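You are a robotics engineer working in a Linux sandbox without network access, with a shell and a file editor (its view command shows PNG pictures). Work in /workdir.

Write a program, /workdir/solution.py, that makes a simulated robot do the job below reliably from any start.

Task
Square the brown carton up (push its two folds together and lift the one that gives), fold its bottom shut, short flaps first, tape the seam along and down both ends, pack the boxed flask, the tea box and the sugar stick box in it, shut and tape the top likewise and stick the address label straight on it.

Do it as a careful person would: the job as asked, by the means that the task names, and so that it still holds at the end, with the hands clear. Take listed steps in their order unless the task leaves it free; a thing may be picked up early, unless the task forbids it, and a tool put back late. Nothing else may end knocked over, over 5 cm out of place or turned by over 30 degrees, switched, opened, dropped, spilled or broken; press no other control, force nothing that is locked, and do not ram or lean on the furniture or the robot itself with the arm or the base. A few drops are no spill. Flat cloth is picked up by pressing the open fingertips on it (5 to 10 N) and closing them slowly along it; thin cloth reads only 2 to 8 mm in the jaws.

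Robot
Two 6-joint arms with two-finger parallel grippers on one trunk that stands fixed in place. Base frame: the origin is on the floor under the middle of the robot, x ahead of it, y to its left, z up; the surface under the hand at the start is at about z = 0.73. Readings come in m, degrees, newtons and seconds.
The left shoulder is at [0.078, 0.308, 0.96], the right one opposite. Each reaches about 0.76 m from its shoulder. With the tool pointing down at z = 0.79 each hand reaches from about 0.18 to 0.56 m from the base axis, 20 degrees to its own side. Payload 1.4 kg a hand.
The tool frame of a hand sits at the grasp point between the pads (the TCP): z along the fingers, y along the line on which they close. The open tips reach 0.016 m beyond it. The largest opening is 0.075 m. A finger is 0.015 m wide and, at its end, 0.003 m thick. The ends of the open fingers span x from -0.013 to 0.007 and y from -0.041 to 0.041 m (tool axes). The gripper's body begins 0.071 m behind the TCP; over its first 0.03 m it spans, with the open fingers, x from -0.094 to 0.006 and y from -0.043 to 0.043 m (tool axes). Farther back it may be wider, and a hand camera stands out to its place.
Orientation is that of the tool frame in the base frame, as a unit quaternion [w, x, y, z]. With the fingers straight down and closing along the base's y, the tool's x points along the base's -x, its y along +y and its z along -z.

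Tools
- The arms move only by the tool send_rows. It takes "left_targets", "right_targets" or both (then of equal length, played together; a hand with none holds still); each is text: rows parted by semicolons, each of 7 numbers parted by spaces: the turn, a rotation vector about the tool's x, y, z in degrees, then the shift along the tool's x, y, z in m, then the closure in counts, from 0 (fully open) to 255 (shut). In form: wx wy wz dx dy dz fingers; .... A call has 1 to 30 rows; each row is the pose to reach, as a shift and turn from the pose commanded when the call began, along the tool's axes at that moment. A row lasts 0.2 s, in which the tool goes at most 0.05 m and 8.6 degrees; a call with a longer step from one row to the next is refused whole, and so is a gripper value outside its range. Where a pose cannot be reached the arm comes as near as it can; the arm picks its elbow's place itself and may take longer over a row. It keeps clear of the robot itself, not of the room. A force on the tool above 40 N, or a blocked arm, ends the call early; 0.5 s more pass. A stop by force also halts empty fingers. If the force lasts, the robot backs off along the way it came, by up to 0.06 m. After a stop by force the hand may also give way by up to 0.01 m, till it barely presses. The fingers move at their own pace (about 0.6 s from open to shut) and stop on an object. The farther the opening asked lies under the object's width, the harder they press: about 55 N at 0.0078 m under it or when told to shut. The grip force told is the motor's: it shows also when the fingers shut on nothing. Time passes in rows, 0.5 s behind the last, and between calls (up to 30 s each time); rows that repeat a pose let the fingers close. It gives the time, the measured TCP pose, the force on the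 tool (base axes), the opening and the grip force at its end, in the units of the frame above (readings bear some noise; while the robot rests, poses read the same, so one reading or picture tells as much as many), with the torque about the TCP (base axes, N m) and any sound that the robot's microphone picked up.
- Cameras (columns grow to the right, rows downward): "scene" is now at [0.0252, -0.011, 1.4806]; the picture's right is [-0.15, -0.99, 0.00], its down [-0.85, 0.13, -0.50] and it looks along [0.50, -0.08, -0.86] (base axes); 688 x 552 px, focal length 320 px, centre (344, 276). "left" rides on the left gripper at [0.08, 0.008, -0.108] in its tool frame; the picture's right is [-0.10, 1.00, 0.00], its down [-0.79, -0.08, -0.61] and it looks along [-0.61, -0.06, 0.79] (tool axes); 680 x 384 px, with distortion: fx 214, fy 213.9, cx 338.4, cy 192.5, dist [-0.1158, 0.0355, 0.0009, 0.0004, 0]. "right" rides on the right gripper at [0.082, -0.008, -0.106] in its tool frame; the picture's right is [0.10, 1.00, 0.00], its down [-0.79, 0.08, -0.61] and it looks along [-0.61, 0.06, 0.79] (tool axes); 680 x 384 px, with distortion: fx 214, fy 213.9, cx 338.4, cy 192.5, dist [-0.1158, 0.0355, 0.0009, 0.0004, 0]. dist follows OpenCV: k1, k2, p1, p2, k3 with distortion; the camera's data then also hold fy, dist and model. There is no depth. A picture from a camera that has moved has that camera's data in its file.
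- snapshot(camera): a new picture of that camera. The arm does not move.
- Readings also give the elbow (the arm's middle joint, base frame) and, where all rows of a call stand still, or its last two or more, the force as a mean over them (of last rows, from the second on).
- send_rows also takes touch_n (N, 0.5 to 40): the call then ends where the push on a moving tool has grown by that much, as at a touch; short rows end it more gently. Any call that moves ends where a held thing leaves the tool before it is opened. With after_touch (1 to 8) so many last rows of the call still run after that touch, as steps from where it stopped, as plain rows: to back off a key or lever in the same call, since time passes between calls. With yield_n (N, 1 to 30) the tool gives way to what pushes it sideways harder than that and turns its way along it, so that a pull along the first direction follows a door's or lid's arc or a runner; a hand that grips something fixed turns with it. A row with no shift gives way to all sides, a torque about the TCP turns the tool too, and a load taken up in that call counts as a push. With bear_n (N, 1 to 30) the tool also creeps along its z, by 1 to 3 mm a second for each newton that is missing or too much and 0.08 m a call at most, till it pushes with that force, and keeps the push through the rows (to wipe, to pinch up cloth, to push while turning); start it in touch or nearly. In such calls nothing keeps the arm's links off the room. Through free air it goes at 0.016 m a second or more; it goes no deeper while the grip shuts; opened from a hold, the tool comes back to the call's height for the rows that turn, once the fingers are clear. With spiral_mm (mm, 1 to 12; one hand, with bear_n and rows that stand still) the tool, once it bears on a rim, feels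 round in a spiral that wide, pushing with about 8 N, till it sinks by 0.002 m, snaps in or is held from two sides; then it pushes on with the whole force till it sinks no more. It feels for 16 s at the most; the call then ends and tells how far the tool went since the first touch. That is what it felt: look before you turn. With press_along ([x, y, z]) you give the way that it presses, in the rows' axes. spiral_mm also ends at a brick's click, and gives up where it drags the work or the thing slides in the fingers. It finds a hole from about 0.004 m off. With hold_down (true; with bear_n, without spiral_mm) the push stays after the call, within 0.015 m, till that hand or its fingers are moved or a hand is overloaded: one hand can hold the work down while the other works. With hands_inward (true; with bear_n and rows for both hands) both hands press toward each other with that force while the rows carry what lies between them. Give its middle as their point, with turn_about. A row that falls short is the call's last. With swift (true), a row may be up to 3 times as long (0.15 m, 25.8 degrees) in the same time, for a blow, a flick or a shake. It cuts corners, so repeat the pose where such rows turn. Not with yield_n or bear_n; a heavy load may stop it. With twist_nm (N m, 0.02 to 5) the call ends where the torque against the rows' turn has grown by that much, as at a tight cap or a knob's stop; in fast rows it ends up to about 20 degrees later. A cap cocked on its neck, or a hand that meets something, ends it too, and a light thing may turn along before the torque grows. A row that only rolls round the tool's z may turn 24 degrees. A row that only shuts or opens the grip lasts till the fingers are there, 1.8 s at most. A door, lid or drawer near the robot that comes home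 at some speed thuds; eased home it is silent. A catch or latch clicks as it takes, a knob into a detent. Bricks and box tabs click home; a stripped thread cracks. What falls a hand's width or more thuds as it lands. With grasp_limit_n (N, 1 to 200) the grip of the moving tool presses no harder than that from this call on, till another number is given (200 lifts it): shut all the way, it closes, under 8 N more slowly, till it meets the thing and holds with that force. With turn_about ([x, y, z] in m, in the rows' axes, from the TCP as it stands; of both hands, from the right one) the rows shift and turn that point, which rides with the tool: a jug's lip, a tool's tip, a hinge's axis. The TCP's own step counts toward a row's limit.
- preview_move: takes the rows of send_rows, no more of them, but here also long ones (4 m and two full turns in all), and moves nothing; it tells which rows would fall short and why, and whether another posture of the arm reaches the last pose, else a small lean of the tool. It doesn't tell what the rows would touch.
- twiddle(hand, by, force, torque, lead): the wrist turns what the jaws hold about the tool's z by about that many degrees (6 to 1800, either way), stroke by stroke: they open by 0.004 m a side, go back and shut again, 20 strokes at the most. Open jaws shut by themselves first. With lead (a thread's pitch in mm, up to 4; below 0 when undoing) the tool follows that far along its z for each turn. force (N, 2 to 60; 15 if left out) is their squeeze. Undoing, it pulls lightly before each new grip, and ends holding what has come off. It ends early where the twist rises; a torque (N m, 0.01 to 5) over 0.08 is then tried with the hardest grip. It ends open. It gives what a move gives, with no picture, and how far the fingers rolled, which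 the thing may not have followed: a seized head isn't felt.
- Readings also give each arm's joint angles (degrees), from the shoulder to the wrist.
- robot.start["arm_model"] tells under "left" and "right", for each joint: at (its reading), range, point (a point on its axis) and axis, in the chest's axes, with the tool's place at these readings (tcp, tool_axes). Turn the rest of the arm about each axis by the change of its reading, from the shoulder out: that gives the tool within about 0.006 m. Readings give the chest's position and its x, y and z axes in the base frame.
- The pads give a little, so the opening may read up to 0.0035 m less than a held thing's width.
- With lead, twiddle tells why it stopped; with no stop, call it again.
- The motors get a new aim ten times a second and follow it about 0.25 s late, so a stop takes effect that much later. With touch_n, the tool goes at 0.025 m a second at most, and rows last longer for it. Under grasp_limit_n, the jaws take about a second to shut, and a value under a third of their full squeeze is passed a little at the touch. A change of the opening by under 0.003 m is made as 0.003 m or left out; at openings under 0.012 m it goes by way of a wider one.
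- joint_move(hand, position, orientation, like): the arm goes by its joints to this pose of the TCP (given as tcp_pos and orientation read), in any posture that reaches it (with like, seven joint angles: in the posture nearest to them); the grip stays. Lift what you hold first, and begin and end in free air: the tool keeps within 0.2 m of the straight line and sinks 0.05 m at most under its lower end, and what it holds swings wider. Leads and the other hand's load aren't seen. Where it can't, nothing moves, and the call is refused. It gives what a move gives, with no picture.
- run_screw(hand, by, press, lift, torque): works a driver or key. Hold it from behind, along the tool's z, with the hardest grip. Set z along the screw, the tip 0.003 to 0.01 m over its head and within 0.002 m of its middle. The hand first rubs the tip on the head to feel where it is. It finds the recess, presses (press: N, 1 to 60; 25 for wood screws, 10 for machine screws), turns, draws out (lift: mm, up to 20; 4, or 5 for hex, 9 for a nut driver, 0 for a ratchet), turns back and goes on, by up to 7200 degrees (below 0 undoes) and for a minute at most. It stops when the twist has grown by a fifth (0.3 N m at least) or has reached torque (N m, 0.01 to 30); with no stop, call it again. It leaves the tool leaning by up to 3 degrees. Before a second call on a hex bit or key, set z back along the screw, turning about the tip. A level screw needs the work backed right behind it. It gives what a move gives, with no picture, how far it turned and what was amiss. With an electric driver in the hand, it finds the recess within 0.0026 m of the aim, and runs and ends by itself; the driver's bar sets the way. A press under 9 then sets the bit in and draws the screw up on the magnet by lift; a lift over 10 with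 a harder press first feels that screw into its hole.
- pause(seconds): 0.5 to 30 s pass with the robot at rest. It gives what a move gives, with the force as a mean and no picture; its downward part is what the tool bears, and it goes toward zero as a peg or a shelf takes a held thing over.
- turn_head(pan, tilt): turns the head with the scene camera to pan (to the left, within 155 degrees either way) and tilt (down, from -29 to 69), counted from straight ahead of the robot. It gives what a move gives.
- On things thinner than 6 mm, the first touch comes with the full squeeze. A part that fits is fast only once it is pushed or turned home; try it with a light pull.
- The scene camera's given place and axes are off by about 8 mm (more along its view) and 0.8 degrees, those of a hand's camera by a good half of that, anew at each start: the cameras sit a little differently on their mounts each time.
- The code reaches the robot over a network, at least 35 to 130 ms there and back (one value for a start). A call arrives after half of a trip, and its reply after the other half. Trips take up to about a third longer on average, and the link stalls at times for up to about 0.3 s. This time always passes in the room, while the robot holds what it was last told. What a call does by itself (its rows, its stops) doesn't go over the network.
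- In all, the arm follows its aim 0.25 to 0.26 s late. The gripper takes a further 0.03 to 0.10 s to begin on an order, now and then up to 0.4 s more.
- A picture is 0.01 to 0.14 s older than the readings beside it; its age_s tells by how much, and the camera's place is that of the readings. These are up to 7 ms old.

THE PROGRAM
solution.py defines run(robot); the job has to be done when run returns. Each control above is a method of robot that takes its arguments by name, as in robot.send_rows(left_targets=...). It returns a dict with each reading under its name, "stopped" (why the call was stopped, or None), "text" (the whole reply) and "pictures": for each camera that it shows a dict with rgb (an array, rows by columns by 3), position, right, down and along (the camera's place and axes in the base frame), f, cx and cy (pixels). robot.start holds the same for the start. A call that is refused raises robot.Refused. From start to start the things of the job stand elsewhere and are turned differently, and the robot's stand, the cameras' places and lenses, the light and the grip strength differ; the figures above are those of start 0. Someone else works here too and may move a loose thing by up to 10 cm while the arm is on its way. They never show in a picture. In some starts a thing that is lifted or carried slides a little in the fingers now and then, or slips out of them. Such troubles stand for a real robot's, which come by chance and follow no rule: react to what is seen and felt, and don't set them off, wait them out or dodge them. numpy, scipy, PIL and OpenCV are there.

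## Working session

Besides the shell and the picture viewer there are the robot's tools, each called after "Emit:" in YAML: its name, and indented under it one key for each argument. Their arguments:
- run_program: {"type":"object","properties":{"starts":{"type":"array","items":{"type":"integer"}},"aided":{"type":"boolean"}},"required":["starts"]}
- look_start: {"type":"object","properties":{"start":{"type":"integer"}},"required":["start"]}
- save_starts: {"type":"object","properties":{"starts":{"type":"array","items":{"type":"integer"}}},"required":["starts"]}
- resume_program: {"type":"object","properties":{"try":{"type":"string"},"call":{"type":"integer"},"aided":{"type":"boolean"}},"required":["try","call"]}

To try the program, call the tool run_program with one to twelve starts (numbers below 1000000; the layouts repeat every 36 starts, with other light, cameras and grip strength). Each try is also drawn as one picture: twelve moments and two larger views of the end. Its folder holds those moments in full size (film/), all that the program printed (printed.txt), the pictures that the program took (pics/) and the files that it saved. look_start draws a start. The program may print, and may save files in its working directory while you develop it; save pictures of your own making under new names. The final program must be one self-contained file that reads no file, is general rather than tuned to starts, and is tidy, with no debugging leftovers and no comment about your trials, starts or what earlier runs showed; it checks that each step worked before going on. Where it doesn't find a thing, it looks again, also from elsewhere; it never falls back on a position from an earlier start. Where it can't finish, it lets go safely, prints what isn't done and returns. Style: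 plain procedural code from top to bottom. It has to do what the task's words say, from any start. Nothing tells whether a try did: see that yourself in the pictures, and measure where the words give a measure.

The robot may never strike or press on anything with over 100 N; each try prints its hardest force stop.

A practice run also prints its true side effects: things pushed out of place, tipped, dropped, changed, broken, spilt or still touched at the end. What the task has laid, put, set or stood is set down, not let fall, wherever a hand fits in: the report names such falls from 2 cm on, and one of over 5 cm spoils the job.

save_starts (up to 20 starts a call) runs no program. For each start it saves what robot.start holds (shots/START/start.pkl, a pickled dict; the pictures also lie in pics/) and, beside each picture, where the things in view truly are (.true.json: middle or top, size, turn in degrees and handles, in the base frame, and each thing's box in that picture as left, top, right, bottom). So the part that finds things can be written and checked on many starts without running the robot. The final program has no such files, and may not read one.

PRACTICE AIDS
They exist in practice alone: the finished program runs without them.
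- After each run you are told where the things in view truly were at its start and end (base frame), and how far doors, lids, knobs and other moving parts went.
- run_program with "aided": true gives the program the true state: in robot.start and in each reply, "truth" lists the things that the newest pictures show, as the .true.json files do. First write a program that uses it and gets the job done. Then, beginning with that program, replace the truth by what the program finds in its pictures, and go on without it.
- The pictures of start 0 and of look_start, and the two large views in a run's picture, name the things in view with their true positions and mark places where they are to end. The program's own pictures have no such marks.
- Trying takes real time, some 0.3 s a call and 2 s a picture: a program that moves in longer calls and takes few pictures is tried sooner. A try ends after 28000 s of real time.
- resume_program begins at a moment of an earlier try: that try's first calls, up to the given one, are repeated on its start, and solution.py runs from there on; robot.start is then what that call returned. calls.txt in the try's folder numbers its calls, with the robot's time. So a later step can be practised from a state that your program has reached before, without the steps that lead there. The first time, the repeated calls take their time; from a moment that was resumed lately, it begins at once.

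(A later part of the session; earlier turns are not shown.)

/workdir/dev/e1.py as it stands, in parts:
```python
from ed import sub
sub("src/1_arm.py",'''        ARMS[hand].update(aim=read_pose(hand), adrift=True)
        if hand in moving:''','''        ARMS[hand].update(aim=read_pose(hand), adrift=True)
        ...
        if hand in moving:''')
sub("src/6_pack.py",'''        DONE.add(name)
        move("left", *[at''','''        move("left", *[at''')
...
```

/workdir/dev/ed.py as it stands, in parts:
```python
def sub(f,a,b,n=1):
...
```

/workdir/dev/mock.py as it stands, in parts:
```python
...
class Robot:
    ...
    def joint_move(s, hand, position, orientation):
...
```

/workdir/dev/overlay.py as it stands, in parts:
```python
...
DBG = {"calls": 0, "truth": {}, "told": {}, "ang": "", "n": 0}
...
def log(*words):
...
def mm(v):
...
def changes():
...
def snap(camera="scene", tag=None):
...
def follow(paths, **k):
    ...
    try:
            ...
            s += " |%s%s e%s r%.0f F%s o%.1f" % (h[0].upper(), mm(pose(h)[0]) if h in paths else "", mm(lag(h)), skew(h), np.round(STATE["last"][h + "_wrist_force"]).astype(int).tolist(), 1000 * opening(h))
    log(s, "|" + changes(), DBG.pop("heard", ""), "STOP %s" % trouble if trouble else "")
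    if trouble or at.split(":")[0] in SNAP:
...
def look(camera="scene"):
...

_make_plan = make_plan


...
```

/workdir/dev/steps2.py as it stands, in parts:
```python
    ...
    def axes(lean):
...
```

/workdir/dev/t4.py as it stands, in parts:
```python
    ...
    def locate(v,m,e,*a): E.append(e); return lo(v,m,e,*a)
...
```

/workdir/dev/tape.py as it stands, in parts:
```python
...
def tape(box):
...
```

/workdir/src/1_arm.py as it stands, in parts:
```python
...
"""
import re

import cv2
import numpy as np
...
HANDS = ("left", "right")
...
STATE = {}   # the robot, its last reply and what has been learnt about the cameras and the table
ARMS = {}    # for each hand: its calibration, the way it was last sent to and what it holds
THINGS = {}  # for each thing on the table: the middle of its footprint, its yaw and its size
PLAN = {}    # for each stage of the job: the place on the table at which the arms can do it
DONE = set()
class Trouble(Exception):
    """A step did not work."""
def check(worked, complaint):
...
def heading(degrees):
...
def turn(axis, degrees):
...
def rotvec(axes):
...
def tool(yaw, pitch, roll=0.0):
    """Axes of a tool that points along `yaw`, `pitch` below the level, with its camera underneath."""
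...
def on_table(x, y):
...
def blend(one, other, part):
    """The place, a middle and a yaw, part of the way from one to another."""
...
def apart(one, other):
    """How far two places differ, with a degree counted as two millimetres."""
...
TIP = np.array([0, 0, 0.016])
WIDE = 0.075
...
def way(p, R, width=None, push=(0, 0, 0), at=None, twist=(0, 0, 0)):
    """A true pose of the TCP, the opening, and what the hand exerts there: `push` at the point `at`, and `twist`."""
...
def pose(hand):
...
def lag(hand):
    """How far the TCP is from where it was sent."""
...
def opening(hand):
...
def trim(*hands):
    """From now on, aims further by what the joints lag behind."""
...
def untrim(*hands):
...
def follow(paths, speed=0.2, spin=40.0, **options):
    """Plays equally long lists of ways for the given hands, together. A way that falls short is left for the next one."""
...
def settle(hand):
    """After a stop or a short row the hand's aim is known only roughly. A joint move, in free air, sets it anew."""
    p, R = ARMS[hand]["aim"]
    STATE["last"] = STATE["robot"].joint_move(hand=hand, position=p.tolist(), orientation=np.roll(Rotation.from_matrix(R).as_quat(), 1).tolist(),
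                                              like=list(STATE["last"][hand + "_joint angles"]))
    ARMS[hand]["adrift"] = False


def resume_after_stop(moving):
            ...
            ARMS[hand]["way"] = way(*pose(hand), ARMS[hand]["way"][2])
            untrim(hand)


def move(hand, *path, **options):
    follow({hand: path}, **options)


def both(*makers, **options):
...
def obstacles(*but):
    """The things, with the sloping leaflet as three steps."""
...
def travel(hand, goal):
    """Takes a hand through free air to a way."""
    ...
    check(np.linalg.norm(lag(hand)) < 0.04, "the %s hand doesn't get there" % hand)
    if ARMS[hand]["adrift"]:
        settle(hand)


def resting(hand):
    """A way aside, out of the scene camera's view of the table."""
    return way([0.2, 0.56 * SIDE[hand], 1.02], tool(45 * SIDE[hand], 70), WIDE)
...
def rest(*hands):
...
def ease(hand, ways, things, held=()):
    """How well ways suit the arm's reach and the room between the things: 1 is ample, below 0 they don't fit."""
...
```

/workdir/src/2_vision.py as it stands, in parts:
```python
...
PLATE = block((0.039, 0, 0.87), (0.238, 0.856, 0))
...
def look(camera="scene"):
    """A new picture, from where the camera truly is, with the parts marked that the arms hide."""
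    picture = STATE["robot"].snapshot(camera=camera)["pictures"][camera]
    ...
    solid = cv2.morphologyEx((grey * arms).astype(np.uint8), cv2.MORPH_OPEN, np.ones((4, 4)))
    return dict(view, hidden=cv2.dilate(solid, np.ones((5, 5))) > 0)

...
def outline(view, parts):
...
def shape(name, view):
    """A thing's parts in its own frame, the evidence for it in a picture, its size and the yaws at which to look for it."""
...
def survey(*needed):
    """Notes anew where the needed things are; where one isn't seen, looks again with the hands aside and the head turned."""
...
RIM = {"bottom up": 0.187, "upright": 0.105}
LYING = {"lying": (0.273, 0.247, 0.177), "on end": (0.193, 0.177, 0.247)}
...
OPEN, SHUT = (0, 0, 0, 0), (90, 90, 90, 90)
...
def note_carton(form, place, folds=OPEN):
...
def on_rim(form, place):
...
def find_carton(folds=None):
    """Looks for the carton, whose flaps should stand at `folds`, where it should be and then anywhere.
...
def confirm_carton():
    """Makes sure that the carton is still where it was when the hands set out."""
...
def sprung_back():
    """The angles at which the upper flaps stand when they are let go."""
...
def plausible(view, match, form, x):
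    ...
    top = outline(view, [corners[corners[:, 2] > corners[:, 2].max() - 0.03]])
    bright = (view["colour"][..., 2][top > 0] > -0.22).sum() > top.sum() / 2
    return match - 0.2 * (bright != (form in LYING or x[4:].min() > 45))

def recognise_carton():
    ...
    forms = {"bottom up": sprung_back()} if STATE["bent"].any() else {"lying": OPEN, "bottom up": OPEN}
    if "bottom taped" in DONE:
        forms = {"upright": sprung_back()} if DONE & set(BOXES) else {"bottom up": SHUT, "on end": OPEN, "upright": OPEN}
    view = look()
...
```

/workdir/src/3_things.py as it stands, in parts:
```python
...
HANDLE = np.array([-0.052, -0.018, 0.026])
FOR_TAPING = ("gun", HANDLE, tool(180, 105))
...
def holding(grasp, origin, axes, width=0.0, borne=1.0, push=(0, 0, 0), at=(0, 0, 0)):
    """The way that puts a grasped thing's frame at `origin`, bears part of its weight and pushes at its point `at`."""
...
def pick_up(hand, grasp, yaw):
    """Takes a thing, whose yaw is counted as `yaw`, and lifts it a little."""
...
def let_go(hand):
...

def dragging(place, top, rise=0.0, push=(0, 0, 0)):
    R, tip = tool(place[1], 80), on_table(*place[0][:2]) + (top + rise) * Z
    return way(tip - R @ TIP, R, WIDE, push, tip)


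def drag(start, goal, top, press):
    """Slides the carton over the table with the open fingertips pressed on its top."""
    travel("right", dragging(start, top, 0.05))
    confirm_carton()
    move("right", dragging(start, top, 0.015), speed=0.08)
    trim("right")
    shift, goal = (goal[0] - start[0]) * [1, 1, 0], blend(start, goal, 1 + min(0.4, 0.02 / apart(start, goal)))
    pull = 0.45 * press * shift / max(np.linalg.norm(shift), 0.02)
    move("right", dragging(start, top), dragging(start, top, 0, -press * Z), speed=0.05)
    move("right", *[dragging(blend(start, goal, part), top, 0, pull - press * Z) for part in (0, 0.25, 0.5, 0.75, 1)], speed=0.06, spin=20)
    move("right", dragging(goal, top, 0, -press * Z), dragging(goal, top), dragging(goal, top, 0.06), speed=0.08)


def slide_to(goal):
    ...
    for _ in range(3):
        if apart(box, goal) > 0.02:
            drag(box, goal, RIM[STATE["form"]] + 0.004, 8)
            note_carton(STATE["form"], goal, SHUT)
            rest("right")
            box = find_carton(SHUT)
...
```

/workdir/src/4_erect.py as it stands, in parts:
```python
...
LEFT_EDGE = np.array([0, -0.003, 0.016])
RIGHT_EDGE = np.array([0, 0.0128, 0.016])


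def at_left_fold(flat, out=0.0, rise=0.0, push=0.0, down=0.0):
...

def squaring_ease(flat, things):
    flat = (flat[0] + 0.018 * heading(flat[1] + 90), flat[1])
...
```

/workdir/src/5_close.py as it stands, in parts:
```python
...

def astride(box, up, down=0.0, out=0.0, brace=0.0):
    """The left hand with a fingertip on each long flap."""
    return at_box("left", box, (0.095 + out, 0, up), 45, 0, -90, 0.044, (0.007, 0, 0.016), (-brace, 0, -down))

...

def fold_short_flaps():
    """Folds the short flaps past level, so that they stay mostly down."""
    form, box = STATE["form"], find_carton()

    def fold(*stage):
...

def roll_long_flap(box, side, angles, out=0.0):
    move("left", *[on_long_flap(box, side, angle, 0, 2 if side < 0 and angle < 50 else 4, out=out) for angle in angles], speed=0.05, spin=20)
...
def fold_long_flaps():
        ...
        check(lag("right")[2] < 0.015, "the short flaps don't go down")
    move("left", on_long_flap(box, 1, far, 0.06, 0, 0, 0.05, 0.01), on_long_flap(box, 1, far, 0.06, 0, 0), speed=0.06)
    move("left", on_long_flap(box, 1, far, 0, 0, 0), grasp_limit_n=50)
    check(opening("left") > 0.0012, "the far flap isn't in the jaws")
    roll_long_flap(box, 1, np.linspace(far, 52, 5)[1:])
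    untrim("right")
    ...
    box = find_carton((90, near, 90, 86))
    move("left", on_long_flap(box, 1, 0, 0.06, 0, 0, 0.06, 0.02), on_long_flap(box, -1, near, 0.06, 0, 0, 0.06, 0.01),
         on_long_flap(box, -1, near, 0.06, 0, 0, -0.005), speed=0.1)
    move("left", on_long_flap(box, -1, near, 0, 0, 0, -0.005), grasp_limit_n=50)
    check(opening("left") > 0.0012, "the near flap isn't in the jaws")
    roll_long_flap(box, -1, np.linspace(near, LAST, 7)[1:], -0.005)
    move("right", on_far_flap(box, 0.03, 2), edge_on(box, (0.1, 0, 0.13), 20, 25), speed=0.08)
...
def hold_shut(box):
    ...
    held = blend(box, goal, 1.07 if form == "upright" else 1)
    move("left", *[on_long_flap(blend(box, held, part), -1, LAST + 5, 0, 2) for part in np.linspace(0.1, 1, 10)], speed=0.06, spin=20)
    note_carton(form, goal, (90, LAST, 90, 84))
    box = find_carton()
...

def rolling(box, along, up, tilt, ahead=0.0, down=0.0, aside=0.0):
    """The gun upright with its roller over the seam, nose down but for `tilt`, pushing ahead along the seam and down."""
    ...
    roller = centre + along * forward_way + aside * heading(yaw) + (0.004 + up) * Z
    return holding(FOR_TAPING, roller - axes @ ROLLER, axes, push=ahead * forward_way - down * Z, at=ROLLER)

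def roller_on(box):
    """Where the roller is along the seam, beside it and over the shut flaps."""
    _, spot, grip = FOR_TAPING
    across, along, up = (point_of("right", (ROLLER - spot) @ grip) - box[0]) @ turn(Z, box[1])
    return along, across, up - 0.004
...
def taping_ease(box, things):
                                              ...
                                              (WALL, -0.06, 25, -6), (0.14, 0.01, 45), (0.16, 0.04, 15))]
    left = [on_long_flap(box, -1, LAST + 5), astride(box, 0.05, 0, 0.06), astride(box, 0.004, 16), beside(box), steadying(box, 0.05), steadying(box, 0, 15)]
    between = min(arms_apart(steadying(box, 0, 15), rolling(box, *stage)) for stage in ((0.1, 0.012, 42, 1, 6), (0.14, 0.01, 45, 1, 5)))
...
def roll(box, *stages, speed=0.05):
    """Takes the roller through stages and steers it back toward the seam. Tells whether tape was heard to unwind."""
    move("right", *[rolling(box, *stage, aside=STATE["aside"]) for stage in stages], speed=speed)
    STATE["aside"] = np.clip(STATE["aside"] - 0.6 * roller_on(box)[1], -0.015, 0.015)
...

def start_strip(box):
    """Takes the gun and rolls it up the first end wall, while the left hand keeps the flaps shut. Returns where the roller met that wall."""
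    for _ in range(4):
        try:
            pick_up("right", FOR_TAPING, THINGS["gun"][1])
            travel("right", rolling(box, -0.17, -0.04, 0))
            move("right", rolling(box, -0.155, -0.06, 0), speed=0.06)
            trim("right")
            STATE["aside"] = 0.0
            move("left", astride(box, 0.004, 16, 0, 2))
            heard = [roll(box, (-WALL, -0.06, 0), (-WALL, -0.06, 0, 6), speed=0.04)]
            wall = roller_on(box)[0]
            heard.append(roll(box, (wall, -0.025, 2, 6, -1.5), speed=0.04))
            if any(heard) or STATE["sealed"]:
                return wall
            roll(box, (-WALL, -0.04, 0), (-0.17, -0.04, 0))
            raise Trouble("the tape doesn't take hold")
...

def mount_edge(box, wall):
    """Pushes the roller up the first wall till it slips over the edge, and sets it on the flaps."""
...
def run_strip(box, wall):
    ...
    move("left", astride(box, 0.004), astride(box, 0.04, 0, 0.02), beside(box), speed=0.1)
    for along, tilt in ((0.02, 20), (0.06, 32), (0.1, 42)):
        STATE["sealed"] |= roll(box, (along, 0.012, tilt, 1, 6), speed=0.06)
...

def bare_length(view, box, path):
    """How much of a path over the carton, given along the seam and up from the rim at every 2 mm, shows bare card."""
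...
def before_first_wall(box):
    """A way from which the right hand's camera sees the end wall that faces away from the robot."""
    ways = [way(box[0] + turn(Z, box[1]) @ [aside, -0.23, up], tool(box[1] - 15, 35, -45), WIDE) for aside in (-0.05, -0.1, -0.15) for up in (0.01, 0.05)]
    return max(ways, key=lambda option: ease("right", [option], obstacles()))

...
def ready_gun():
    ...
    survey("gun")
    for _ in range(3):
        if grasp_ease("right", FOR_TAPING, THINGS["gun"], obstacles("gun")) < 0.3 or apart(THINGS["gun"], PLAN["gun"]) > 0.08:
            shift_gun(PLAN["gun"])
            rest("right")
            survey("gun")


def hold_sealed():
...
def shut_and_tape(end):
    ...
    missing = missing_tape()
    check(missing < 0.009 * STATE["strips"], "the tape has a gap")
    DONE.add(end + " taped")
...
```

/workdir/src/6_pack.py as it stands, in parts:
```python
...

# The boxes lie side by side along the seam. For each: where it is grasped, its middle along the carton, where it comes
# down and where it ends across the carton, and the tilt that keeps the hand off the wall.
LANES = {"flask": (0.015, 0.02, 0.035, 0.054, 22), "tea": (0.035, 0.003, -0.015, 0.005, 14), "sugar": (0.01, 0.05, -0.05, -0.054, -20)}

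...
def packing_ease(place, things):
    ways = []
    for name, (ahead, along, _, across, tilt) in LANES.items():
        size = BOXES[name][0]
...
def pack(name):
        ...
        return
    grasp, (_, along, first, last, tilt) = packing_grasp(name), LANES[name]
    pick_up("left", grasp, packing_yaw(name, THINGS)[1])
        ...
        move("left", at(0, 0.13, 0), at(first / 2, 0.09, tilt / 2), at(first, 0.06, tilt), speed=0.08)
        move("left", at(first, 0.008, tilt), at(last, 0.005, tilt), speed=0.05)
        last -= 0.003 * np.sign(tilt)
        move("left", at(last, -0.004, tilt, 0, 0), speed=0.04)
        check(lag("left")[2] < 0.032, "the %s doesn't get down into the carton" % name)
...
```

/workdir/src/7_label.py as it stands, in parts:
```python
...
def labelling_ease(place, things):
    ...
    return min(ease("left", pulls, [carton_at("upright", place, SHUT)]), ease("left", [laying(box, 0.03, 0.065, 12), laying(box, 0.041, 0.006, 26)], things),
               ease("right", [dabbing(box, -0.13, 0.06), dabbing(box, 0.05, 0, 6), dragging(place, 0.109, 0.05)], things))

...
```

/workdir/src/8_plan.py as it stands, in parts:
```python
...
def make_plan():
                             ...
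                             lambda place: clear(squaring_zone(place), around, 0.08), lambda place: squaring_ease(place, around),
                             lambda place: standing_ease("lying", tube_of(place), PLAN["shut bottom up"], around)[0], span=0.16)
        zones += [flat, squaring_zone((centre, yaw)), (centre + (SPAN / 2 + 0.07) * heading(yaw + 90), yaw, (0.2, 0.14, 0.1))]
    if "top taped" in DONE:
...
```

```bash
cd /workdir; python3 dev/lg.py 099_start19 266 280 all | cut -c1-220;  python3 dev/lg.py 099_start4 316 331 all | cut -c1-220; python3 dev/lg.py 099_start5 238 251 all | cut -c1-220; grep -h "plan" runs/099_start19/log.txt runs/099_start4/log.txt | cut -c1-300 | head -8
```

```text
## 099_start19
266 missing_tape:1558T |R[202,-560,1021] e[2,0,1] r1 F[2,-3,2] o74.9
266 ===== 4 lay it on its end real 637s
267  carton prepare:1878 bottom up 0.88 [457,-126] 67 sh-0 err [3,-2] -0
268  survey [tea 0.72 [511,257] 3 err [1,3] 1]
268  plan 1.9s
269  carton lay_on_end:1219 bottom up 0.88 [457,-126] 67 sh-0 err [3,-2] -0
270 lay_on_end:1225T |L[377,32,898] e[-1,-2,-1] r0 F[0,0,-1] o75.0
271 lay_on_end:1225T |R[294,-181,914] e[1,2,3] r0 F[3,0,2] o74.9
272  carton confirm_carton:789 bottom up 0.89 [456,-125] 67 sh-0 err [2,-1] -0
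273 lay_on_end:1227 |L[366,5,871] e[0,-2,2] r0 F[-1,2,2] o75.0 |R[304,-156,881] e[-1,-1,-1] r0 F[-2,-3,0] o74.9
274 lay_on_end:1229 |L[360,-5,871] e[-1,2,2] r1 F[1,6,3] o75.0 |R[312,-140,884] e[2,1,3] r1 F[-3,-6,0] o75.0
275 lay_on_end:1230 |L[474,-37,1019] e[11,2,-11] r2 F[-8,8,-6] o75.0 |R[452,-179,1036] e[-6,2,7] r1 F[-3,-6,2] o75.0 | in=[577,-133,954,-22,0]
276 lay_on_end:1231 |L[473,-37,1004] e[10,2,22] r4 F[8,4,8] o75.0 |R[446,-183,1001] e[-13,-2,20] r3 F[-1,-11,11] o75.0 | in=[570,-139,951,-24,0] kt=5
277 lay_on_end:1233 |L[463,9,1017] e[0,-2,-3] r0 F[-3,-2,-3] o75.0 |R[457,-228,1020] e[-1,3,1] r0 F[-2,1,0] o74.9 | in=[603,-230,854,46,0] label=[583,-6,821,-71,0] kt=1
278 lay_on_end:1235T |L[204,560,1022] e[4,0,2] r0 F[1,1,2] o75.0 |R e[-1,3,2] r0 F[-2,0,-1] o74.9 | C=[510,-261,853,46,90]
279 lay_on_end:1235T |R[204,-558,1023] e[4,2,3] r0 F[1,-2,1] o74.9
280  carton recognise_carton:820 on end 0.88 [550,-173] -43 sh-1 bottom up:0.83 on end:0.88 upright:0.84
280 ===== 5 stand it upright real 671s
## 099_start4
316 missing_tape:1558T |R[201,-560,1018] e[1,0,-2] r1 F[0,0,0] o74.9
316 ===== 4 lay it on its end real 768s
317  carton prepare:1878 bottom up 0.89 [456,-108] 68 sh-0 err [4,-2] -0
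318  plan 2.9s
319  carton lay_on_end:1219 bottom up 0.89 [456,-108] 68 sh-0 err [4,-2] -0
320 lay_on_end:1225T |L[376,51,898] e[1,1,-1] r0 F[2,0,0] o75.0
321 lay_on_end:1225T |R[294,-167,913] e[1,0,1] r1 F[0,-1,-1] o74.9
322  carton confirm_carton:789 bottom up 0.89 [456,-108] 68 sh0 err [4,-2] -0
323 SHORT lay_on_end:1227 right row 2 (row 2: the arm would meet the robot's body; short by 0.003 m and 0.0 degrees)
324 SHORT lay_on_end:1227 right row 1 (row 1: the arm would meet the robot's body; short by 0.014 m and 0.0 degrees)
324 lay_on_end:1227 |L[364,24,870] e[0,1,1] r0 F[1,1,0] o75.0 |R[299,-151,883] e[-5,-12,2] r0 F[0,-1,0] o74.9
325 lay_on_end:1229 |L[366,15,870] e[8,6,1] r2 F[3,8,-1] o75.0 |R[319,-120,886] e[9,6,5] r3 F[-8,-10,5] o75.0 | in=[464,-100,911,-22,0]
326 lay_on_end:1230 |L[457,-29,1004] e[-6,9,-26] r6 F[0,7,2] o75.0 |R[468,-173,1013] e[10,8,-16] r4 F[-4,-6,-1] o75.0 | in=[571,-102,927,3,0]
327 lay_on_end:1231 |L[474,-34,1011] e[11,5,29] r5 F[-2,10,5] o75.0 |R[482,-174,988] e[24,7,7] r6 F[2,-7,5] o75.0 | in=[584,-98,918,6,0]
328 lay_on_end:1233 |L[464,11,1017] e[0,-1,-3] r0 F[-7,1,-3] o75.0 |R[456,-232,1020] e[-2,-1,2] r1 F[-1,2,-1] o74.9 | in=[605,-89,856,98,0]
329 lay_on_end:1235T |L[204,560,1018] e[4,0,-2] r1 F[2,3,3] o75.0 |R e[-2,-1,2] r1 F[-1,1,-1] o74.9 | C=[574,-181,853,98,88]
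330 lay_on_end:1235T |R[198,-559,1018] e[-2,1,-2] r0 F[2,-3,2] o74.9
## 099_start5
238 missing_tape:1558T |R[202,-562,1020] e[2,-2,0] r1 F[2,-2,0] o74.9
238 ===== 4 lay it on its end real 555s
239  carton prepare:1878 bottom up 0.86 [485,-64] 60 sh-2 err [5,-1] 0
240  plan 0.3s
241  carton lay_on_end:1219 bottom up 0.86 [485,-64] 60 sh-3 err [5,-1] 0
242 lay_on_end:1225T |L[426,106,901] e[2,2,2] r0 F[1,-1,2] o75.0
243 lay_on_end:1225T |R[314,-105,912] e[-2,-3,0] r0 F[0,0,2] o74.9
244  carton confirm_carton:789 bottom up 0.88 [485,-64] 60 sh-3 err [5,-1] 0
245 lay_on_end:1227 |L[410,79,870] e[0,1,1] r1 F[1,0,1] o75.0 |R[328,-80,880] e[-2,-4,-1] r0 F[-3,-2,1] o74.9
246 lay_on_end:1229 |L[403,67,869] e[0,2,0] r0 F[5,6,0] o75.0 |R[340,-59,887] e[2,4,5] r1 F[-4,-7,1] o75.0
247 lay_on_end:1230 |L[462,-39,1028] e[-1,0,-2] r1 F[-8,8,-4] o75.0 |R[460,-178,1027] e[2,3,-2] r0 F[-6,-6,-3] o75.0 | in=[526,-112,892,-71,0]
248 lay_on_end:1231 |L[464,-39,995] e[1,-1,13] r1 F[7,2,5] o75.0 |R[462,-179,982] e[4,2,1] r1 F[2,-4,2] o75.0 | C=[483,-191,853,90,88]
249 lay_on_end:1233 |L[463,10,1018] e[0,-1,-2] r0 F[6,-1,2] o75.0 |R[456,-231,1020] e[-2,0,2] r0 F[3,0,1] o74.9 | C=[479,-191,853,89,88]
250 lay_on_end:1235T |L[203,559,1021] e[3,-1,1] r0 F[1,2,1] o75.0 |R e[-2,0,2] r0 F[-1,1,0] o74.9
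251 lay_on_end:1235T |R[201,-560,1019] e[1,0,-1] r0 F[2,-1,2] o74.9
31 47s   plan gun=[420,-480]65(0.8) shut upright=[455,-190]5(0.8) tape upright=[480,-150]60(0.6) shut bottom up=[435,-110]12(0.8) tape bottom up=[460,-130]67(-0.0) pack=[420,-60]35(0.8) on end=[430,-110]0(-0.0) square=[394,-261]2(0.7) 11.7s
66 114s   plan 4.7s
137 252s   plan 4.7s
149 284s   plan 4.9s
268 527s   plan 1.9s
282 559s   plan 0.1s
294 583s   plan 0.1s
313 620s   plan 0.1s
```

```bash
cd /workdir/dev; cat ed.py; cat mk.py; cat > e11.py <<'EOF'
from ed import sub
V="src/2_vision.py"; C="src/5_close.py"; A="src/1_arm.py"; T="src/3_things.py"; E="src/4_erect.py"; P="src/8_plan.py"; K="src/6_pack.py"
# A
sub(V,'''    return dict(view, hidden=cv2.dilate(solid, np.ones((5, 5))) > 0)''','''    if camera == "scene":
        solid |= outline(view, [PLATE])
    return dict(view, hidden=cv2.dilate(solid, np.ones((5, 5))) > 0)''')
sub(V,"with the parts marked that the arms hide","with the parts marked that the robot hides")
# B
sub(V,'''    bright = (view["colour"][..., 2][top > 0] > -0.22).sum() > top.sum() / 2
    return match - 0.2 * (bright != (form in LYING or x[4:].min() > 45))''','''    bright = (view["colour"][..., 2][top > 0] > -0.3).sum() / (top.sum() + 1)
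    return match - 0.5 * abs(bright - (1 if form in LYING or x[4:].min() > 45 else 0.15)) + 0.02 * (form == STATE["form"])''')
sub(V,'''    if "bottom taped" in DONE:
        forms = {"upright"''','''    if STATE["form"] == "flat":
        forms = {"lying": OPEN}
    if "bottom taped" in DONE:
        forms = {"upright"''')
# G
sub(A,'''    STATE["last"] = STATE["robot"].joint_move(hand=hand, position=p.tolist(), orientation=np.roll(Rotation.from_matrix(R).as_quat(), 1).tolist(),
                                              like=list(STATE["last"][hand + "_joint angles"]))
    ARMS[hand]["adrift"] = False
''','''    if ARMS[hand]["adrift"]:
        with suppress(STATE["robot"].Refused):
            STATE["last"] = STATE["robot"].joint_move(hand=hand, position=p.tolist(), like=list(STATE["last"][hand + "_joint angles"]),
                                                      orientation=np.roll(Rotation.from_matrix(R).as_quat(), 1).tolist())
            ARMS[hand]["adrift"] = False
''')
sub(A,"import re\n","import re\nfrom contextlib import suppress\n")
sub(A,'''    untrim(hand)
    move(hand, *[(points[4][i], axes[i], width, wrench) for i in rows], goal, speed=0.23, spin=42)
    check(np.linalg.norm(lag(hand)) < 0.04, "the %s hand doesn't get there" % hand)
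    if ARMS[hand]["adrift"]:
        settle(hand)
''','''    untrim(hand)
    settle(hand)
    move(hand, *[(points[4][i], axes[i], width, wrench) for i in rows], goal, speed=0.23, spin=42)
    check(np.linalg.norm(lag(hand)) < 0.04, "the %s hand doesn't get there" % hand)
    settle(hand)
''')
# C
sub(C,'''def astride(box, up, down=0.0, out=0.0, brace=0.0):
    """The left hand with a fingertip on each long flap."""
    return at_box("left", box, (0.095 + out, 0, up), 45, 0, -90, 0.044, (0.007, 0, 0.016), (-brace, 0, -down))''','''def astride(box, up, down=0.0, out=0.0):
    """The left hand with a fingertip on each long flap. It pushes a little along the seam, too, which spares its wrist."""
    return at_box("left", box, (0.095 + out, 0, up), 45, 0, -90, 0.044, (0.007, 0, 0.016), (-down / 6, 0, -down))''')
sub(C,'''            move("left", astride(box, 0.004, 16, 0, 2))
''','')
sub(C,"astride(box, 0.004, 16), beside","astride(box, 0.004, 15), beside")
# E
sub(C,'''    ways = [way(box[0] + turn(Z, box[1]) @ [aside, -0.23, up], tool(box[1] - 15, 35, -45), WIDE) for aside in (-0.05, -0.1, -0.15) for up in (0.01, 0.05)]
''','''    ways = [way(box[0] + turn(Z, box[1]) @ place, tool(box[1] + swing, pitch, roll), WIDE) for place, swing, pitch, roll in (
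        ((0, -0.2, 0.04), 0, 20, 0), ((0, -0.2, 0.08), -15, 35, -45), ((-0.05, -0.23, 0.04), -15, 20, 0), ((-0.1, -0.2, 0.08), -15, 20, -45))]
''')
# H
sub(K,'''where it comes
# down and where it ends across the carton, and the tilt that keeps the hand off the wall.
LANES = {"flask": (0.015, 0.02, 0.035, 0.054, 22), "tea": (0.035, 0.003, -0.015, 0.005, 14), "sugar": (0.01, 0.05, -0.05, -0.054, -20)}''','''where across it
# the box comes down, pushes to make room and ends, and the tilt that keeps the hand off the wall.
LANES = {"flask": (0.015, 0.02, (0.035, 0.054, 0.051), 22), "tea": (0.035, 0.003, (-0.015, 0.007, 0.003), 14),
         "sugar": (0.01, 0.05, (-0.051, -0.037, -0.054), -18)}''')
sub(K,"(ahead, along, _, across, tilt) in","(ahead, along, (_, _, across), tilt) in")
sub(K,"(_, along, first, last, tilt) =","(_, along, (first, pushed, last), tilt) =")
sub(K,'''        move("left", at(first, 0.008, tilt), at(last, 0.005, tilt), speed=0.05)
        last -= 0.003 * np.sign(tilt)
''','''        move("left", at(first, 0.01, tilt), at(pushed, 0.01, tilt), at(last, 0.006, tilt), speed=0.05)
''')
# F
sub(T,'''def dragging(place, top, rise=0.0, push=(0, 0, 0)):
    R, tip = tool(place[1], 80), on_table(*place[0][:2]) + (top + rise) * Z
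    return way(tip - R @ TIP, R, WIDE, push, tip)


def drag(start, goal, top, press):
    """Slides the carton over the table with the open fingertips pressed on its top."""
    travel("right", dragging(start, top, 0.05))
    confirm_carton()
    move("right", dragging(start, top, 0.015), speed=0.08)
    trim("right")
    shift, goal = (goal[0] - start[0]) * [1, 1, 0], blend(start, goal, 1 + min(0.4, 0.02 / apart(start, goal)))
    pull = 0.45 * press * shift / max(np.linalg.norm(shift), 0.02)
    move("right", dragging(start, top), dragging(start, top, 0, -press * Z), speed=0.05)
    move("right", *[dragging(blend(start, goal, part), top, 0, pull - press * Z) for part in (0, 0.25, 0.5, 0.75, 1)], speed=0.06, spin=20)
    move("right", dragging(goal, top, 0, -press * Z), dragging(goal, top), dragging(goal, top, 0.06), speed=0.08)
''','''def dragging(place, spot, rise=0.0, push=(0, 0, 0)):
    """Open fingertips on a spot of the carton's top: how far to the left of its middle, how high, and the hand's swing."""
    along, top, swing = spot
    R, tip = tool(place[1] + swing, 80), on_table(*place[0][:2]) + along * heading(place[1] + 90) + (top + rise) * Z
    return way(tip - R @ TIP, R, WIDE, push, tip)


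def drag(start, goal, spots, press):
    """Slides the carton over the table with fingertips pressed on each hand's spot. Only two hands can turn it."""
    def through(*stages, speed):
        follow({hand: [dragging(blend(start, goal, part), spot, rise, press * (0.45 * pull * pulls[hand] - down * Z))
                       for part, rise, down, pull in stages] for hand, spot in spots.items()}, speed=speed, spin=20)

    goal, pulls = blend(start, goal, 1 + min(0.4, 0.02 / len(spots) / apart(start, goal))), {}
    for hand, spot in spots.items():
        shift = dragging(goal, spot)[0] - dragging(start, spot)[0]
        pulls[hand] = shift / max(np.linalg.norm(shift), 0.02)
        travel(hand, dragging(start, spot, 0.05))
    confirm_carton()
    through((0, 0.015, 0, 0), speed=0.08)
    trim(*spots)
    through((0, 0, 0, 0), (0, 0, 1, 0), speed=0.05)
    through(*[(part, 0, 1, 1) for part in (0, 0.25, 0.5, 0.75, 1)], speed=0.06)
    through((1, 0, 1, 0), (1, 0, 0, 0), (1, 0.06, 0, 0), speed=0.08)
''')
sub(T,'''        if apart(box, goal) > 0.02:
            drag(box, goal, RIM[STATE["form"]] + 0.004, 8)
            note_carton(STATE["form"], goal, SHUT)
''','''        if apart(box, (goal[0], box[1])) > 0.02:
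            drag(box, (goal[0], box[1]), {"right": (0, RIM[STATE["form"]] + 0.004, 0)}, 8)
            note_carton(STATE["form"], (goal[0], box[1]), SHUT)
''')
sub("src/7_label.py","dragging(place, 0.109, 0.05)","dragging(place, (0, 0.109, 0), 0.05)")
sub(E,'''    for _ in range(3):
        if apart(THINGS["flat"], PLAN["square"]) > 0.014:
            drag(THINGS["flat"], PLAN["square"], 0.012, 5)
            THINGS["flat"] = (*PLAN["square"], THINGS["flat"][2])
            rest("right")
            survey("flat")
''','''    for _ in range(4):
        flat, goal = THINGS["flat"], PLAN["square"]
        turning = abs(flat[1] - goal[1]) > 4 and turning_ease((flat, goal), obstacles("flat")) > 0
        goal = goal if turning else (goal[0], flat[1])
        if turning or apart(flat, goal) > 0.014:
            drag(flat, goal, FOR_TURNING if turning else {"right": (0, 0.012, 0)}, 5)
            THINGS["flat"] = (*goal, flat[2])
            rest(*HANDS)
            survey("flat")
''')
sub(E,'''RIGHT_EDGE = np.array([0, 0.0128, 0.016])
''','''RIGHT_EDGE = np.array([0, 0.0128, 0.016])
FOR_TURNING = {"left": (0.16, 0.008, -50), "right": (-0.08, 0.013, 0)}
''')
sub(E,'''def squaring_ease(flat, things):''','''def turning_ease(places, things):
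    return min(ease(hand, [dragging(place, spot, rise) for place in places for rise in (0, 0.06)], things) for hand, spot in FOR_TURNING.items())


def squaring_ease(flat, things):''')
sub(P,'''                             lambda place: standing_ease("lying", tube_of(place), PLAN["shut bottom up"], around)[0], span=0.16)''','''                             lambda place: standing_ease("lying", tube_of(place), PLAN["shut bottom up"], around)[0],
                             lambda place: 1 if abs(place[1] - flat[1]) < 4 else turning_ease((place, (place[0], flat[1])), around) + 0.3, span=0.16)''')
EOF
cd /workdir && python3 dev/e11.py 2>&1 || (cd dev && python3 e11.py)
```

```text
def sub(f,a,b,n=1):
    f="/workdir/"+f; s=open(f).read(); assert s.count(a)>=1,(f,a); assert n==0 or s.count(a)==1,("ambiguous",f,a); open(f,'w').write(s.replace(a,b))
#!/usr/bin/env python3
"""mk.py [until=N] [snap=f1,f2] [resume=RUN:CALL] [ex=file] [clean] -> solution.py"""
import sys, glob, base64, zlib, py_compile
a = dict(x.split("=", 1) if "=" in x else (x, 1) for x in sys.argv[1:])
s = "".join(open(f).read() for f in sorted(glob.glob("/workdir/src/[0-9]_*.py")))
if "clean" not in a:
    res = None
    if "resume" in a:
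        run, call = a["resume"].split(":")
        res = (int(call), base64.b64encode(zlib.compress(open(f"/workdir/runs/{run}/dbg/ck_{call}.pkl", "rb").read())).decode())
    s += "\nTRIES, UNTIL, SNAP, KEEP, RESUME = %d, %d, %r, True, %r\n" % (int(a.get("tries", 6)), int(a.get("until", 99)), a.get("snap", "").split(","), res)
    s += open("/workdir/dev/overlay.py").read()
    if "ex" in a: s += open("/workdir/dev/" + a["ex"]).read()
open("/workdir/solution.py", "w").write(s); py_compile.compile("/workdir/solution.py", doraise=True)
```

```bash
cd /workdir/dev; cat > e12.py <<'EOF'
from ed import sub
C="src/5_close.py"
s=open("/workdir/"+C).read()
sub(C,'''def roll_long_flap(box, side, angles, out=0.0):''','''def pinch_long_flap(box, side, angle, out=0.0):
    move("left", on_long_flap(box, side, angle, 0.06, 0, 0, 0.05, 0.01), on_long_flap(box, side, angle, 0.06, 0, 0, out), speed=0.08)
    move("left", on_long_flap(box, side, angle, 0, 0, 0, out), grasp_limit_n=50)
    check(opening("left") > 0.0012, "a long flap isn't in the jaws")


def steer(box, goal, *hold):
    """Slides and turns the carton by its pinched near flap."""
    move("left", *[on_long_flap(blend(box, goal, part), -1, *hold) for part in np.linspace(0.1, 1, 10)], speed=0.06, spin=20)


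def steer_back():
    """Takes a half-shut carton back to where its flaps are folded, if it stands elsewhere."""
    form, box, near = STATE["form"], find_carton(), sprung_back()[1]
    goal = on_rim(form, PLAN["shut " + form])
    if apart(box, goal) > 0.04:
        travel("left", on_long_flap(box, -1, near, 0.06, 0, 0, 0.06, 0.03))
        pinch_long_flap(box, -1, near, -0.005)
        steer(box, goal, near, 0, 1, 0, -0.005)
        note_carton(form, goal, sprung_back())
        move("left", *[on_long_flap(goal, -1, near, 0.03, 0, 0, out) for out in (0, 0, 0.06)], speed=0.08)
        rest("left")


def roll_long_flap(box, side, angles, out=0.0):''')
sub(C,'''    move("left", on_long_flap(box, 1, far, 0.06, 0, 0, 0.05, 0.01), on_long_flap(box, 1, far, 0.06, 0, 0), speed=0.06)
    move("left", on_long_flap(box, 1, far, 0, 0, 0), grasp_limit_n=50)
    check(opening("left") > 0.0012, "the far flap isn't in the jaws")
''','''    pinch_long_flap(box, 1, far)
''')
sub(C,'''    move("left", on_long_flap(box, 1, 0, 0.06, 0, 0, 0.06, 0.02), on_long_flap(box, -1, near, 0.06, 0, 0, 0.06, 0.01),
         on_long_flap(box, -1, near, 0.06, 0, 0, -0.005), speed=0.1)
    move("left", on_long_flap(box, -1, near, 0, 0, 0, -0.005), grasp_limit_n=50)
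    check(opening("left") > 0.0012, "the near flap isn't in the jaws")
''','''    move("left", on_long_flap(box, 1, 0, 0.06, 0, 0, 0.06, 0.02), on_long_flap(box, -1, near, 0.06, 0, 0, 0.06, 0.01), speed=0.1)
    pinch_long_flap(box, -1, near, -0.005)
''')
sub(C,'''    move("left", *[on_long_flap(blend(box, held, part), -1, LAST + 5, 0, 2) for part in np.linspace(0.1, 1, 10)], speed=0.06, spin=20)
''','''    steer(box, held, LAST + 5, 0, 2)
''')
sub(C,'''        fold_short_flaps()
    box =''','''        fold_short_flaps()
    elif not STATE["sealed"]:
        steer_back()
    box =''')
sub(C,'''def rolling(box, along, up, tilt, ahead=0.0, down=0.0, aside=0.0):''','''def rolling(box, along, up, tilt, ahead=0.0, down=0.0, aside=0.0, grasp=FOR_TAPING):''')
sub(C,"return holding(FOR_TAPING, roller","return holding(grasp, roller")
sub(C,"    _, spot, grip = FOR_TAPING\n",'    _, spot, grip = ARMS["right"]["grasp"]\n')
sub(C,'''aside=STATE["aside"]) for stage''','''aside=STATE["aside"], grasp=ARMS["right"]["grasp"]) for stage''')
a=s.index("def start_strip"); b=s.index("def mount_edge")
s=open("/workdir/"+C).read(); a=s.index("def start_strip"); b=s.index("def mount_edge")
s=s[:a]+'''def note_slip():
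    """Sees how the gun has slid and turned in the fingers, and allows for that from now on."""
    view, (p, R) = look(), pose("right")
    parts, evidence = shape("gun", dict(view, hidden=STATE["drawings"] | view["hidden"] & (view["colour"][..., 2] < -0.8)))[:2]

    def grasp(slip):
        return "gun", HANDLE + [slip[0], 0, slip[1]], turn(Y, slip[2]) @ FOR_TAPING[2]

    def model(slip):
        _, spot, grip = grasp(slip)
        return [p + (part - spot) @ grip @ R.T for part in parts]

    slip, match = locate(view, model, evidence, [np.zeros(3)], (0.002, 0.008, 5))
    if match > 0.5:
        ARMS["right"]["grasp"] = grasp(slip)
        check(abs(slip[2]) < 14, "the gun has slid too far in the fingers")


def start_strip(box):
    """Takes the gun and rolls it up the first end wall, while the left hand keeps the flaps shut. Returns where the roller met that wall."""
    for _ in range(4):
        try:
            pick_up("right", FOR_TAPING, THINGS["gun"][1])
            travel("right", rolling(box, -0.17, -0.04, 0))
            note_slip()
            move("right", rolling(box, -0.155, -0.06, 0, grasp=ARMS["right"]["grasp"]), speed=0.06)
            trim("right")
            STATE["aside"] = 0.0
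            heard = [roll(box, (-WALL, -0.06, 0), (-WALL, -0.06, 0, 6), speed=0.04)]
            wall = roller_on(box)[0]
            heard.append(roll(box, (wall, -0.025, 2, 6, -1.5), speed=0.04))
            if any(heard):
                return wall
            roll(box, (-WALL, -0.04, 0), (-0.17, -0.04, 0))
            raise Trouble("the tape doesn't take hold")
        except Trouble as trouble:
            print("Starting the strip: %s." % trouble)
            move("left", astride(box, 0.004, 15))
            let_go("right")
            rest("right")
            ready_gun()
    raise Trouble("the strip can't be started")


'''+s[b:]
a=s.index("    for along, tilt in ((0.02, 20)"); b=s.index("def bare_length")
s=s[:a]+'''    lead = 0.0
    for along, tilt in ((0.02, 20), (0.06, 32), (0.1, 42)):
        STATE["sealed"] |= roll(box, (along - lead, 0.012, tilt, 1, 6), speed=0.06)
        lead += roller_on(box)[0] - along
    move("left", steadying(box, 0.05), steadying(box, 0.01), speed=0.1)
    move("left", steadying(box, 0, 15), speed=0.08)
    end_strip(box, along - lead)
    untrim("right")
    move("left", steadying(box, 0), steadying(box, 0.04), beside(box), speed=0.1)


def end_strip(box, start):
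    """Drops the roller over the last edge, rolls it up that wall nearly to the edge and down again, and cuts the tape."""
    for highest in (-0.019, -0.028):
        for along in np.arange(start + 0.01, 0.18, 0.01):
            if roller_on(box)[2] > -0.008:
                roll(box, (along, 0.01, 45, 1, 5))
        roll(box, (0.14, -0.04, 45), (WALL, -0.04, 45, -6))
        wall = roller_on(box)[0]
        for up in np.arange(-0.034, 0, 0.006):
            if roller_on(box)[2] < highest:
                roll(box, (WALL, up, 45, -6), speed=0.04)
        if roller_on(box)[0] > wall - 0.005 and roller_on(box)[2] < -0.005:
            break
    low = -0.06 - (roller_on(box)[2] - ARMS["right"]["up"])
    roll(box, (WALL, low, 45, -6, 1), speed=0.04)
    roll(box, (WALL, low, 25, -6), speed=0.04)
    roll(box, (0.145, -0.055, 27), (0.16, -0.03, 25), speed=0.06)
    roll(box, (0.16, 0.04, 15), speed=0.06)


'''+s[b:]
s=s.replace('''        wall = roller_on(box)[0]
        for up in np.arange(-0.034, 0, 0.006):
            if roller_on(box)[2] < highest:
                roll(box, (WALL, up, 45, -6), speed=0.04)
''','''        wall, _, height = roller_on(box)
        for up in np.arange(-0.034, 0, 0.006):
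            if roller_on(box)[2] < highest:
                roll(box, (WALL, up, 45, -6), speed=0.04)
''').replace('''    low = -0.06 - (roller_on(box)[2] - ARMS["right"]["up"])
''','''    low = np.clip(-0.1 - height, -0.075, -0.055)
''')
s=s.replace('''    check(missing < 0.009 * STATE["strips"], "the tape has a gap")''','''    check(missing < (0.009 if STATE["strips"] < 4 else 0.025), "the tape has a gap")''')
open("/workdir/"+C,"w").write(s)
sub("dev/overlay.py",'''    log(s, "|" + changes()''','''    if "right" in paths and sys._getframe(2).f_code.co_name == "roll":
        s += " ro%s" % mm(roller_on(sys._getframe(2).f_locals["box"]))
    log(s, "|" + changes()''')
sub("dev/overlay.py",'''_make_plan = make_plan
''','''_note_slip = note_slip


def note_slip():
    try:
        _note_slip()
    finally:
        (p, R), t, s = pose("right"), DBG["truth"].get("gun"), ""
        for _, spot, grip in (FOR_TAPING, ARMS["right"]["grasp"]):
            s += " err%s tilt %.1f" % (mm(p + R @ grip.T @ (0.029 * Z - spot) - (t["centre"] if t else 0)), np.degrees(np.arccos((R @ grip.T)[2, 2])))
        log("  SLIP", mm(spot - HANDLE), "%.1f" % rotvec(grip @ FOR_TAPING[2].T)[1], s, "true", t and t["tilt"])


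_make_plan = make_plan
''')
sub("dev/lg.py","BARE|","BARE|SLIP|")
EOF
python3 e12.py; cd ..
cat > dev/x3.py <<'EOF'


def experiment(robot):
    prepare()
    start, goal = find_carton(), PLAN["on end"]

    def at(*stage):
        return lambda hand: tumbling(hand, start, goal, *stage)

    for hand in HANDS:
        travel(hand, at(0, 0.045, 0.03)(hand))
    both(at(0, 0.03), at(0, 0.015), speed=0.12, grasp_limit_n=200)
    trim(*HANDS)
    both(at(0, 0, 0, 5), speed=0.06)
    for k, rise in ((0, 0), (10, 0.005), (25, 0.005), (45, 0.005), (60, 0.012), (90, 0.04)):
        both(at(k, 0, rise, 5), speed=0.08, spin=30)
        snap("scene", "k%d" % k); snap("right", "k%d" % k); snap("left", "k%d" % k)
        log(k, DBG["truth"].get("C"), changes())
EOF
python3 dev/mk.py resume=099_start19:266 ex=x3.py
```

```text
(no output)
```

Emit:
resume_program:
  try: "099_start19"
  call: 266
  aided: true

```text
start 19: the program ran to its end; ended at 554 s after 31 calls; force stops 0; side effects: none; picture: runs/100_start19/film.png
truly, at the start (base frame, m): brown carton middle [0.433, -0.255, 0.732], turned -88.0 degrees; boxed flask middle [0.329, 0.039, 0.757], turned -86.0 degrees; brown carton inside top [0.389, -0.257, 0.818], turned -88.0 degrees; tea box middle [0.446, 0.152, 0.751], turned 112.0 degrees; sugar stick box middle [0.445, -0.055, 0.747], turned 18.0 degrees; address label middle [0.581, -0.009, 0.805], turned -71.0 degrees; brown carton left bottom flap middle [0.342, -0.224, 0.739], turned to 0.0 degrees (shut 90.0, open 0.0); brown carton front bottom flap middle [0.34, -0.259, 0.732], turned to 0.0 degrees (shut 90.0, open 0.0); brown carton left wall middle [0.432, -0.22, 0.739], turned to 2.0 degrees (shut 90.0, open 0.0);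 brown carton back bottom flap middle [0.346, -0.429, 0.742], turned to 0.0 degrees (shut 90.0, open 0.0); brown carton back wall middle [0.44, -0.425, 0.742], turned to 178.0 degrees (shut 90.0, open 0.0); brown carton left top flap middle [0.522, -0.217, 0.739], turned to 0.0 degrees (shut 90.0, open 0.0); brown carton front top flap middle [0.527, -0.252, 0.732], turned to 0.0 degrees (shut 90.0, open 0.0); brown carton back top flap middle [0.534, -0.422, 0.742], turned to 0.0 degrees (shut 90.0, open 0.0); label feeder middle [0.605, -0.001, 0.767], turned -71.0 degrees
truly, at the end (base frame, m): brown carton middle [0.551, -0.38, 0.782], turned 97.0 degrees; boxed flask middle [0.325, 0.217, 0.757], turned 83.0 degrees; tea box middle [0.51, 0.254, 0.751], turned -178.0 degrees; sugar stick box middle [0.529, 0.152, 0.747], turned -34.0 degrees; address label middle [0.581, -0.009, 0.805], turned -71.0 degrees; brown carton right top flap middle [0.622, -0.249, 0.872], turned to 0.8 degrees (shut 90.0, open 0.0); brown carton front top flap middle [0.551, -0.38, 0.876], turned to -0.1 degrees (shut 90.0, open 0.0); label feeder middle [0.605, -0.001, 0.767], turned -71.0 degrees; brown carton right wall middle [0.622, -0.248, 0.782], turned to 89.8 degrees (shut 90.0, open 0.0); brown carton right bottom flap middle [0.627, -0.291, 0.736], turned to 90.0 degrees (shut 90.0, open 0.0); brown carton back top flap middle [0.723, -0.358, 0.876], turned to 0.4 degrees (shut 90.0, open 0.0); red tape gun middle [0.428, -0.481, 0.759], turned 65.0 degrees; brown carton left top flap middle [0.652, -0.49, 0.872], turned to 0.3 degrees (shut 90.0, open 0.0); brown carton back wall middle [0.723, -0.358, 0.782], turned to 90.2 degrees (shut 90.0, open 0.0); brown carton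 back bottom flap middle [0.68, -0.364, 0.732], turned to 90.2 degrees (shut 90.0, open 0.0)
truly, parts that move: brown carton left bottom flap turns from 90 (shut) to 0 (open) degrees: 0 at the start, 0 to 122.7 on the way, 90 at the end; brown carton front bottom flap turns from 90 (shut) to 0 (open) degrees: 0 at the start, -0.5 to 90.3 on the way, 90.2 at the end; brown carton left wall turns from 90 (shut) to 0 (open) degrees: 2 at the start, 2 to 135 on the way, 89.8 at the end; brown carton back bottom flap turns from 90 (shut) to 0 (open) degrees: 0 at the start, -8.2 to 90.3 on the way, 90.2 at the end; brown carton back wall turns from 90 (shut) to 0 (open) degrees: 178 at the start, 45 to 178 on the way, 90.2 at the end; brown carton left top flap turns from 90 (shut) to 0 (open) degrees: 0 at the start, 0 to 0.4 on the way, 0.3 at the end; brown carton front top flap turns from 90 (shut) to 0 (open) degrees: 0 at the start, -0.2 to 5 on the way, -0.1 at the end; brown carton back top flap turns from 90 (shut) to 0 (open) degrees: 0 at the start, -0.9 to 1.3 on the way, 0.4 at the end
```

```bash
cd /workdir; grep -v "^[0-9]* [0-9]*s [0-9]* {" runs/100_start19/log.txt | cut -c1-220 | tail -12; grep -o "^[0-9]* [0-9]*s [0-9]* {.*" runs/100_start19/log.txt | cut -c1-330; cd dev; python3 mont.py a 3 1.6 crop=200,150,500,400 ../runs/100_start19/dbg/*scene_k*.jpg
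```

```text
269 527s   carton experiment:2310 bottom up 0.88 [457,-126] 67 sh-0 err [3,-2] 0  
270 536s experiment:2316T |L[379,36,901] e[1,2,2] r1 F[-1,1,1] o75.0 | kb=90 fb=90 lb=90 lw=89  
271 541s experiment:2316T |R[294,-181,913] e[0,2,1] r1 F[-1,-1,-4] o74.9 |  
272 542s experiment:2317 |L[368,6,871] e[1,-1,2] r0 F[0,0,1] o75.0 |R[303,-156,881] e[-2,-1,-1] r1 F[-2,-1,0] o74.9 |  
273 544s experiment:2319 |L[362,-5,871] e[1,2,2] r1 F[0,6,3] o75.0 |R[312,-139,885] e[1,3,4] r1 F[-4,-7,1] o75.0 |  
274 544s experiment:2321 |L[362,-6,871] e[1,2,2] r1 F[2,6,2] o75.0 |R[312,-139,885] e[1,2,4] r1 F[-2,-6,0] o75.0 |  
278 546s experiment:2321 |L[370,-10,911] e[-2,1,-4] r0 F[3,2,-3] o75.0 |R[327,-146,919] e[-3,2,-6] r2 F[-5,-3,-2] o75.0 | in=[475,-128,927,-22,0] label=[581,-8,815,-71,0]  
282 548s experiment:2321 |L[395,-18,961] e[3,0,-6] r1 F[3,4,-4] o75.0 |R[358,-154,972] e[-3,3,-1] r2 F[-4,-5,0] o75.0 | in=[508,-131,948,-22,0]  
286 550s experiment:2321 |L[422,-26,1004] e[4,1,-8] r1 F[6,4,-1] o75.0 |R[398,-167,1013] e[-4,3,-1] r1 F[-6,-6,-2] o75.0 | in=[541,-132,959,-22,0]  
290 552s experiment:2321 |L[436,-52,1046] e[-4,-18,15] r5 F[-4,3,-2] o75.0 |R[429,-159,1040] e[-4,18,8] r4 F[-5,0,-2] o74.9 | C=[449,-192,938,-62,101] label=[581,-9,805,-71,0]  
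294 554s experiment:2321 |L[460,-59,1041] e[-4,-21,11] r5 F[-7,4,-3] o75.0 |R[455,-159,1037] e[-4,23,8] r4 F[-6,1,-3] o74.9 | in=[637,-369,738,97,0] rb=90  
297 554s END real 511s
277 544s 0 {'name': 'brown carton','centre': [0.421,-0.203,0.866],'size': [0.24,0.101,0.004],'yaw': -24.0,'tilt': 90,'foot_top_z': [0.816,0.917],'call': 277} 
281 546s 10 {'name': 'brown carton','centre': [0.435,-0.205,0.883],'size': [0.24,0.101,0.004],'yaw': -22.0,'tilt': 90,'foot_top_z': [0.814,0.952],'call': 281} 
285 548s 25 {'name': 'brown carton','centre': [0.461,-0.209,0.914],'size': [0.24,0.101,0.004],'yaw': -22.0,'tilt': 94,'foot_top_z': [0.821,1.006],'call': 285} 
289 550s 45 {'name': 'brown carton','centre': [0.491,-0.213,0.935],'size': [0.24,0.101,0.004],'yaw': -22.0,'tilt': 99,'foot_top_z': [0.824,1.045],'call': 289}  label=[581,-8,810,-71,0]
293 552s 60 {'name': 'brown carton','centre': [0.532,-0.333,0.862],'size': [0.24,0.101,0.004],'yaw': 127.0,'tilt': 90,'foot_top_z': [0.732,0.992],'call': 293}  in=[626,-312,844,127,0]
297 554s 90 {'name': 'brown carton','centre': [0.551,-0.38,0.782],'size': [0.24,0.101,0.004],'yaw': 97.0,'tilt': 90,'foot_top_z': [0.732,0.833],'call': 297}  C=[551,-380,782,97,90]
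(1440, 800)
```

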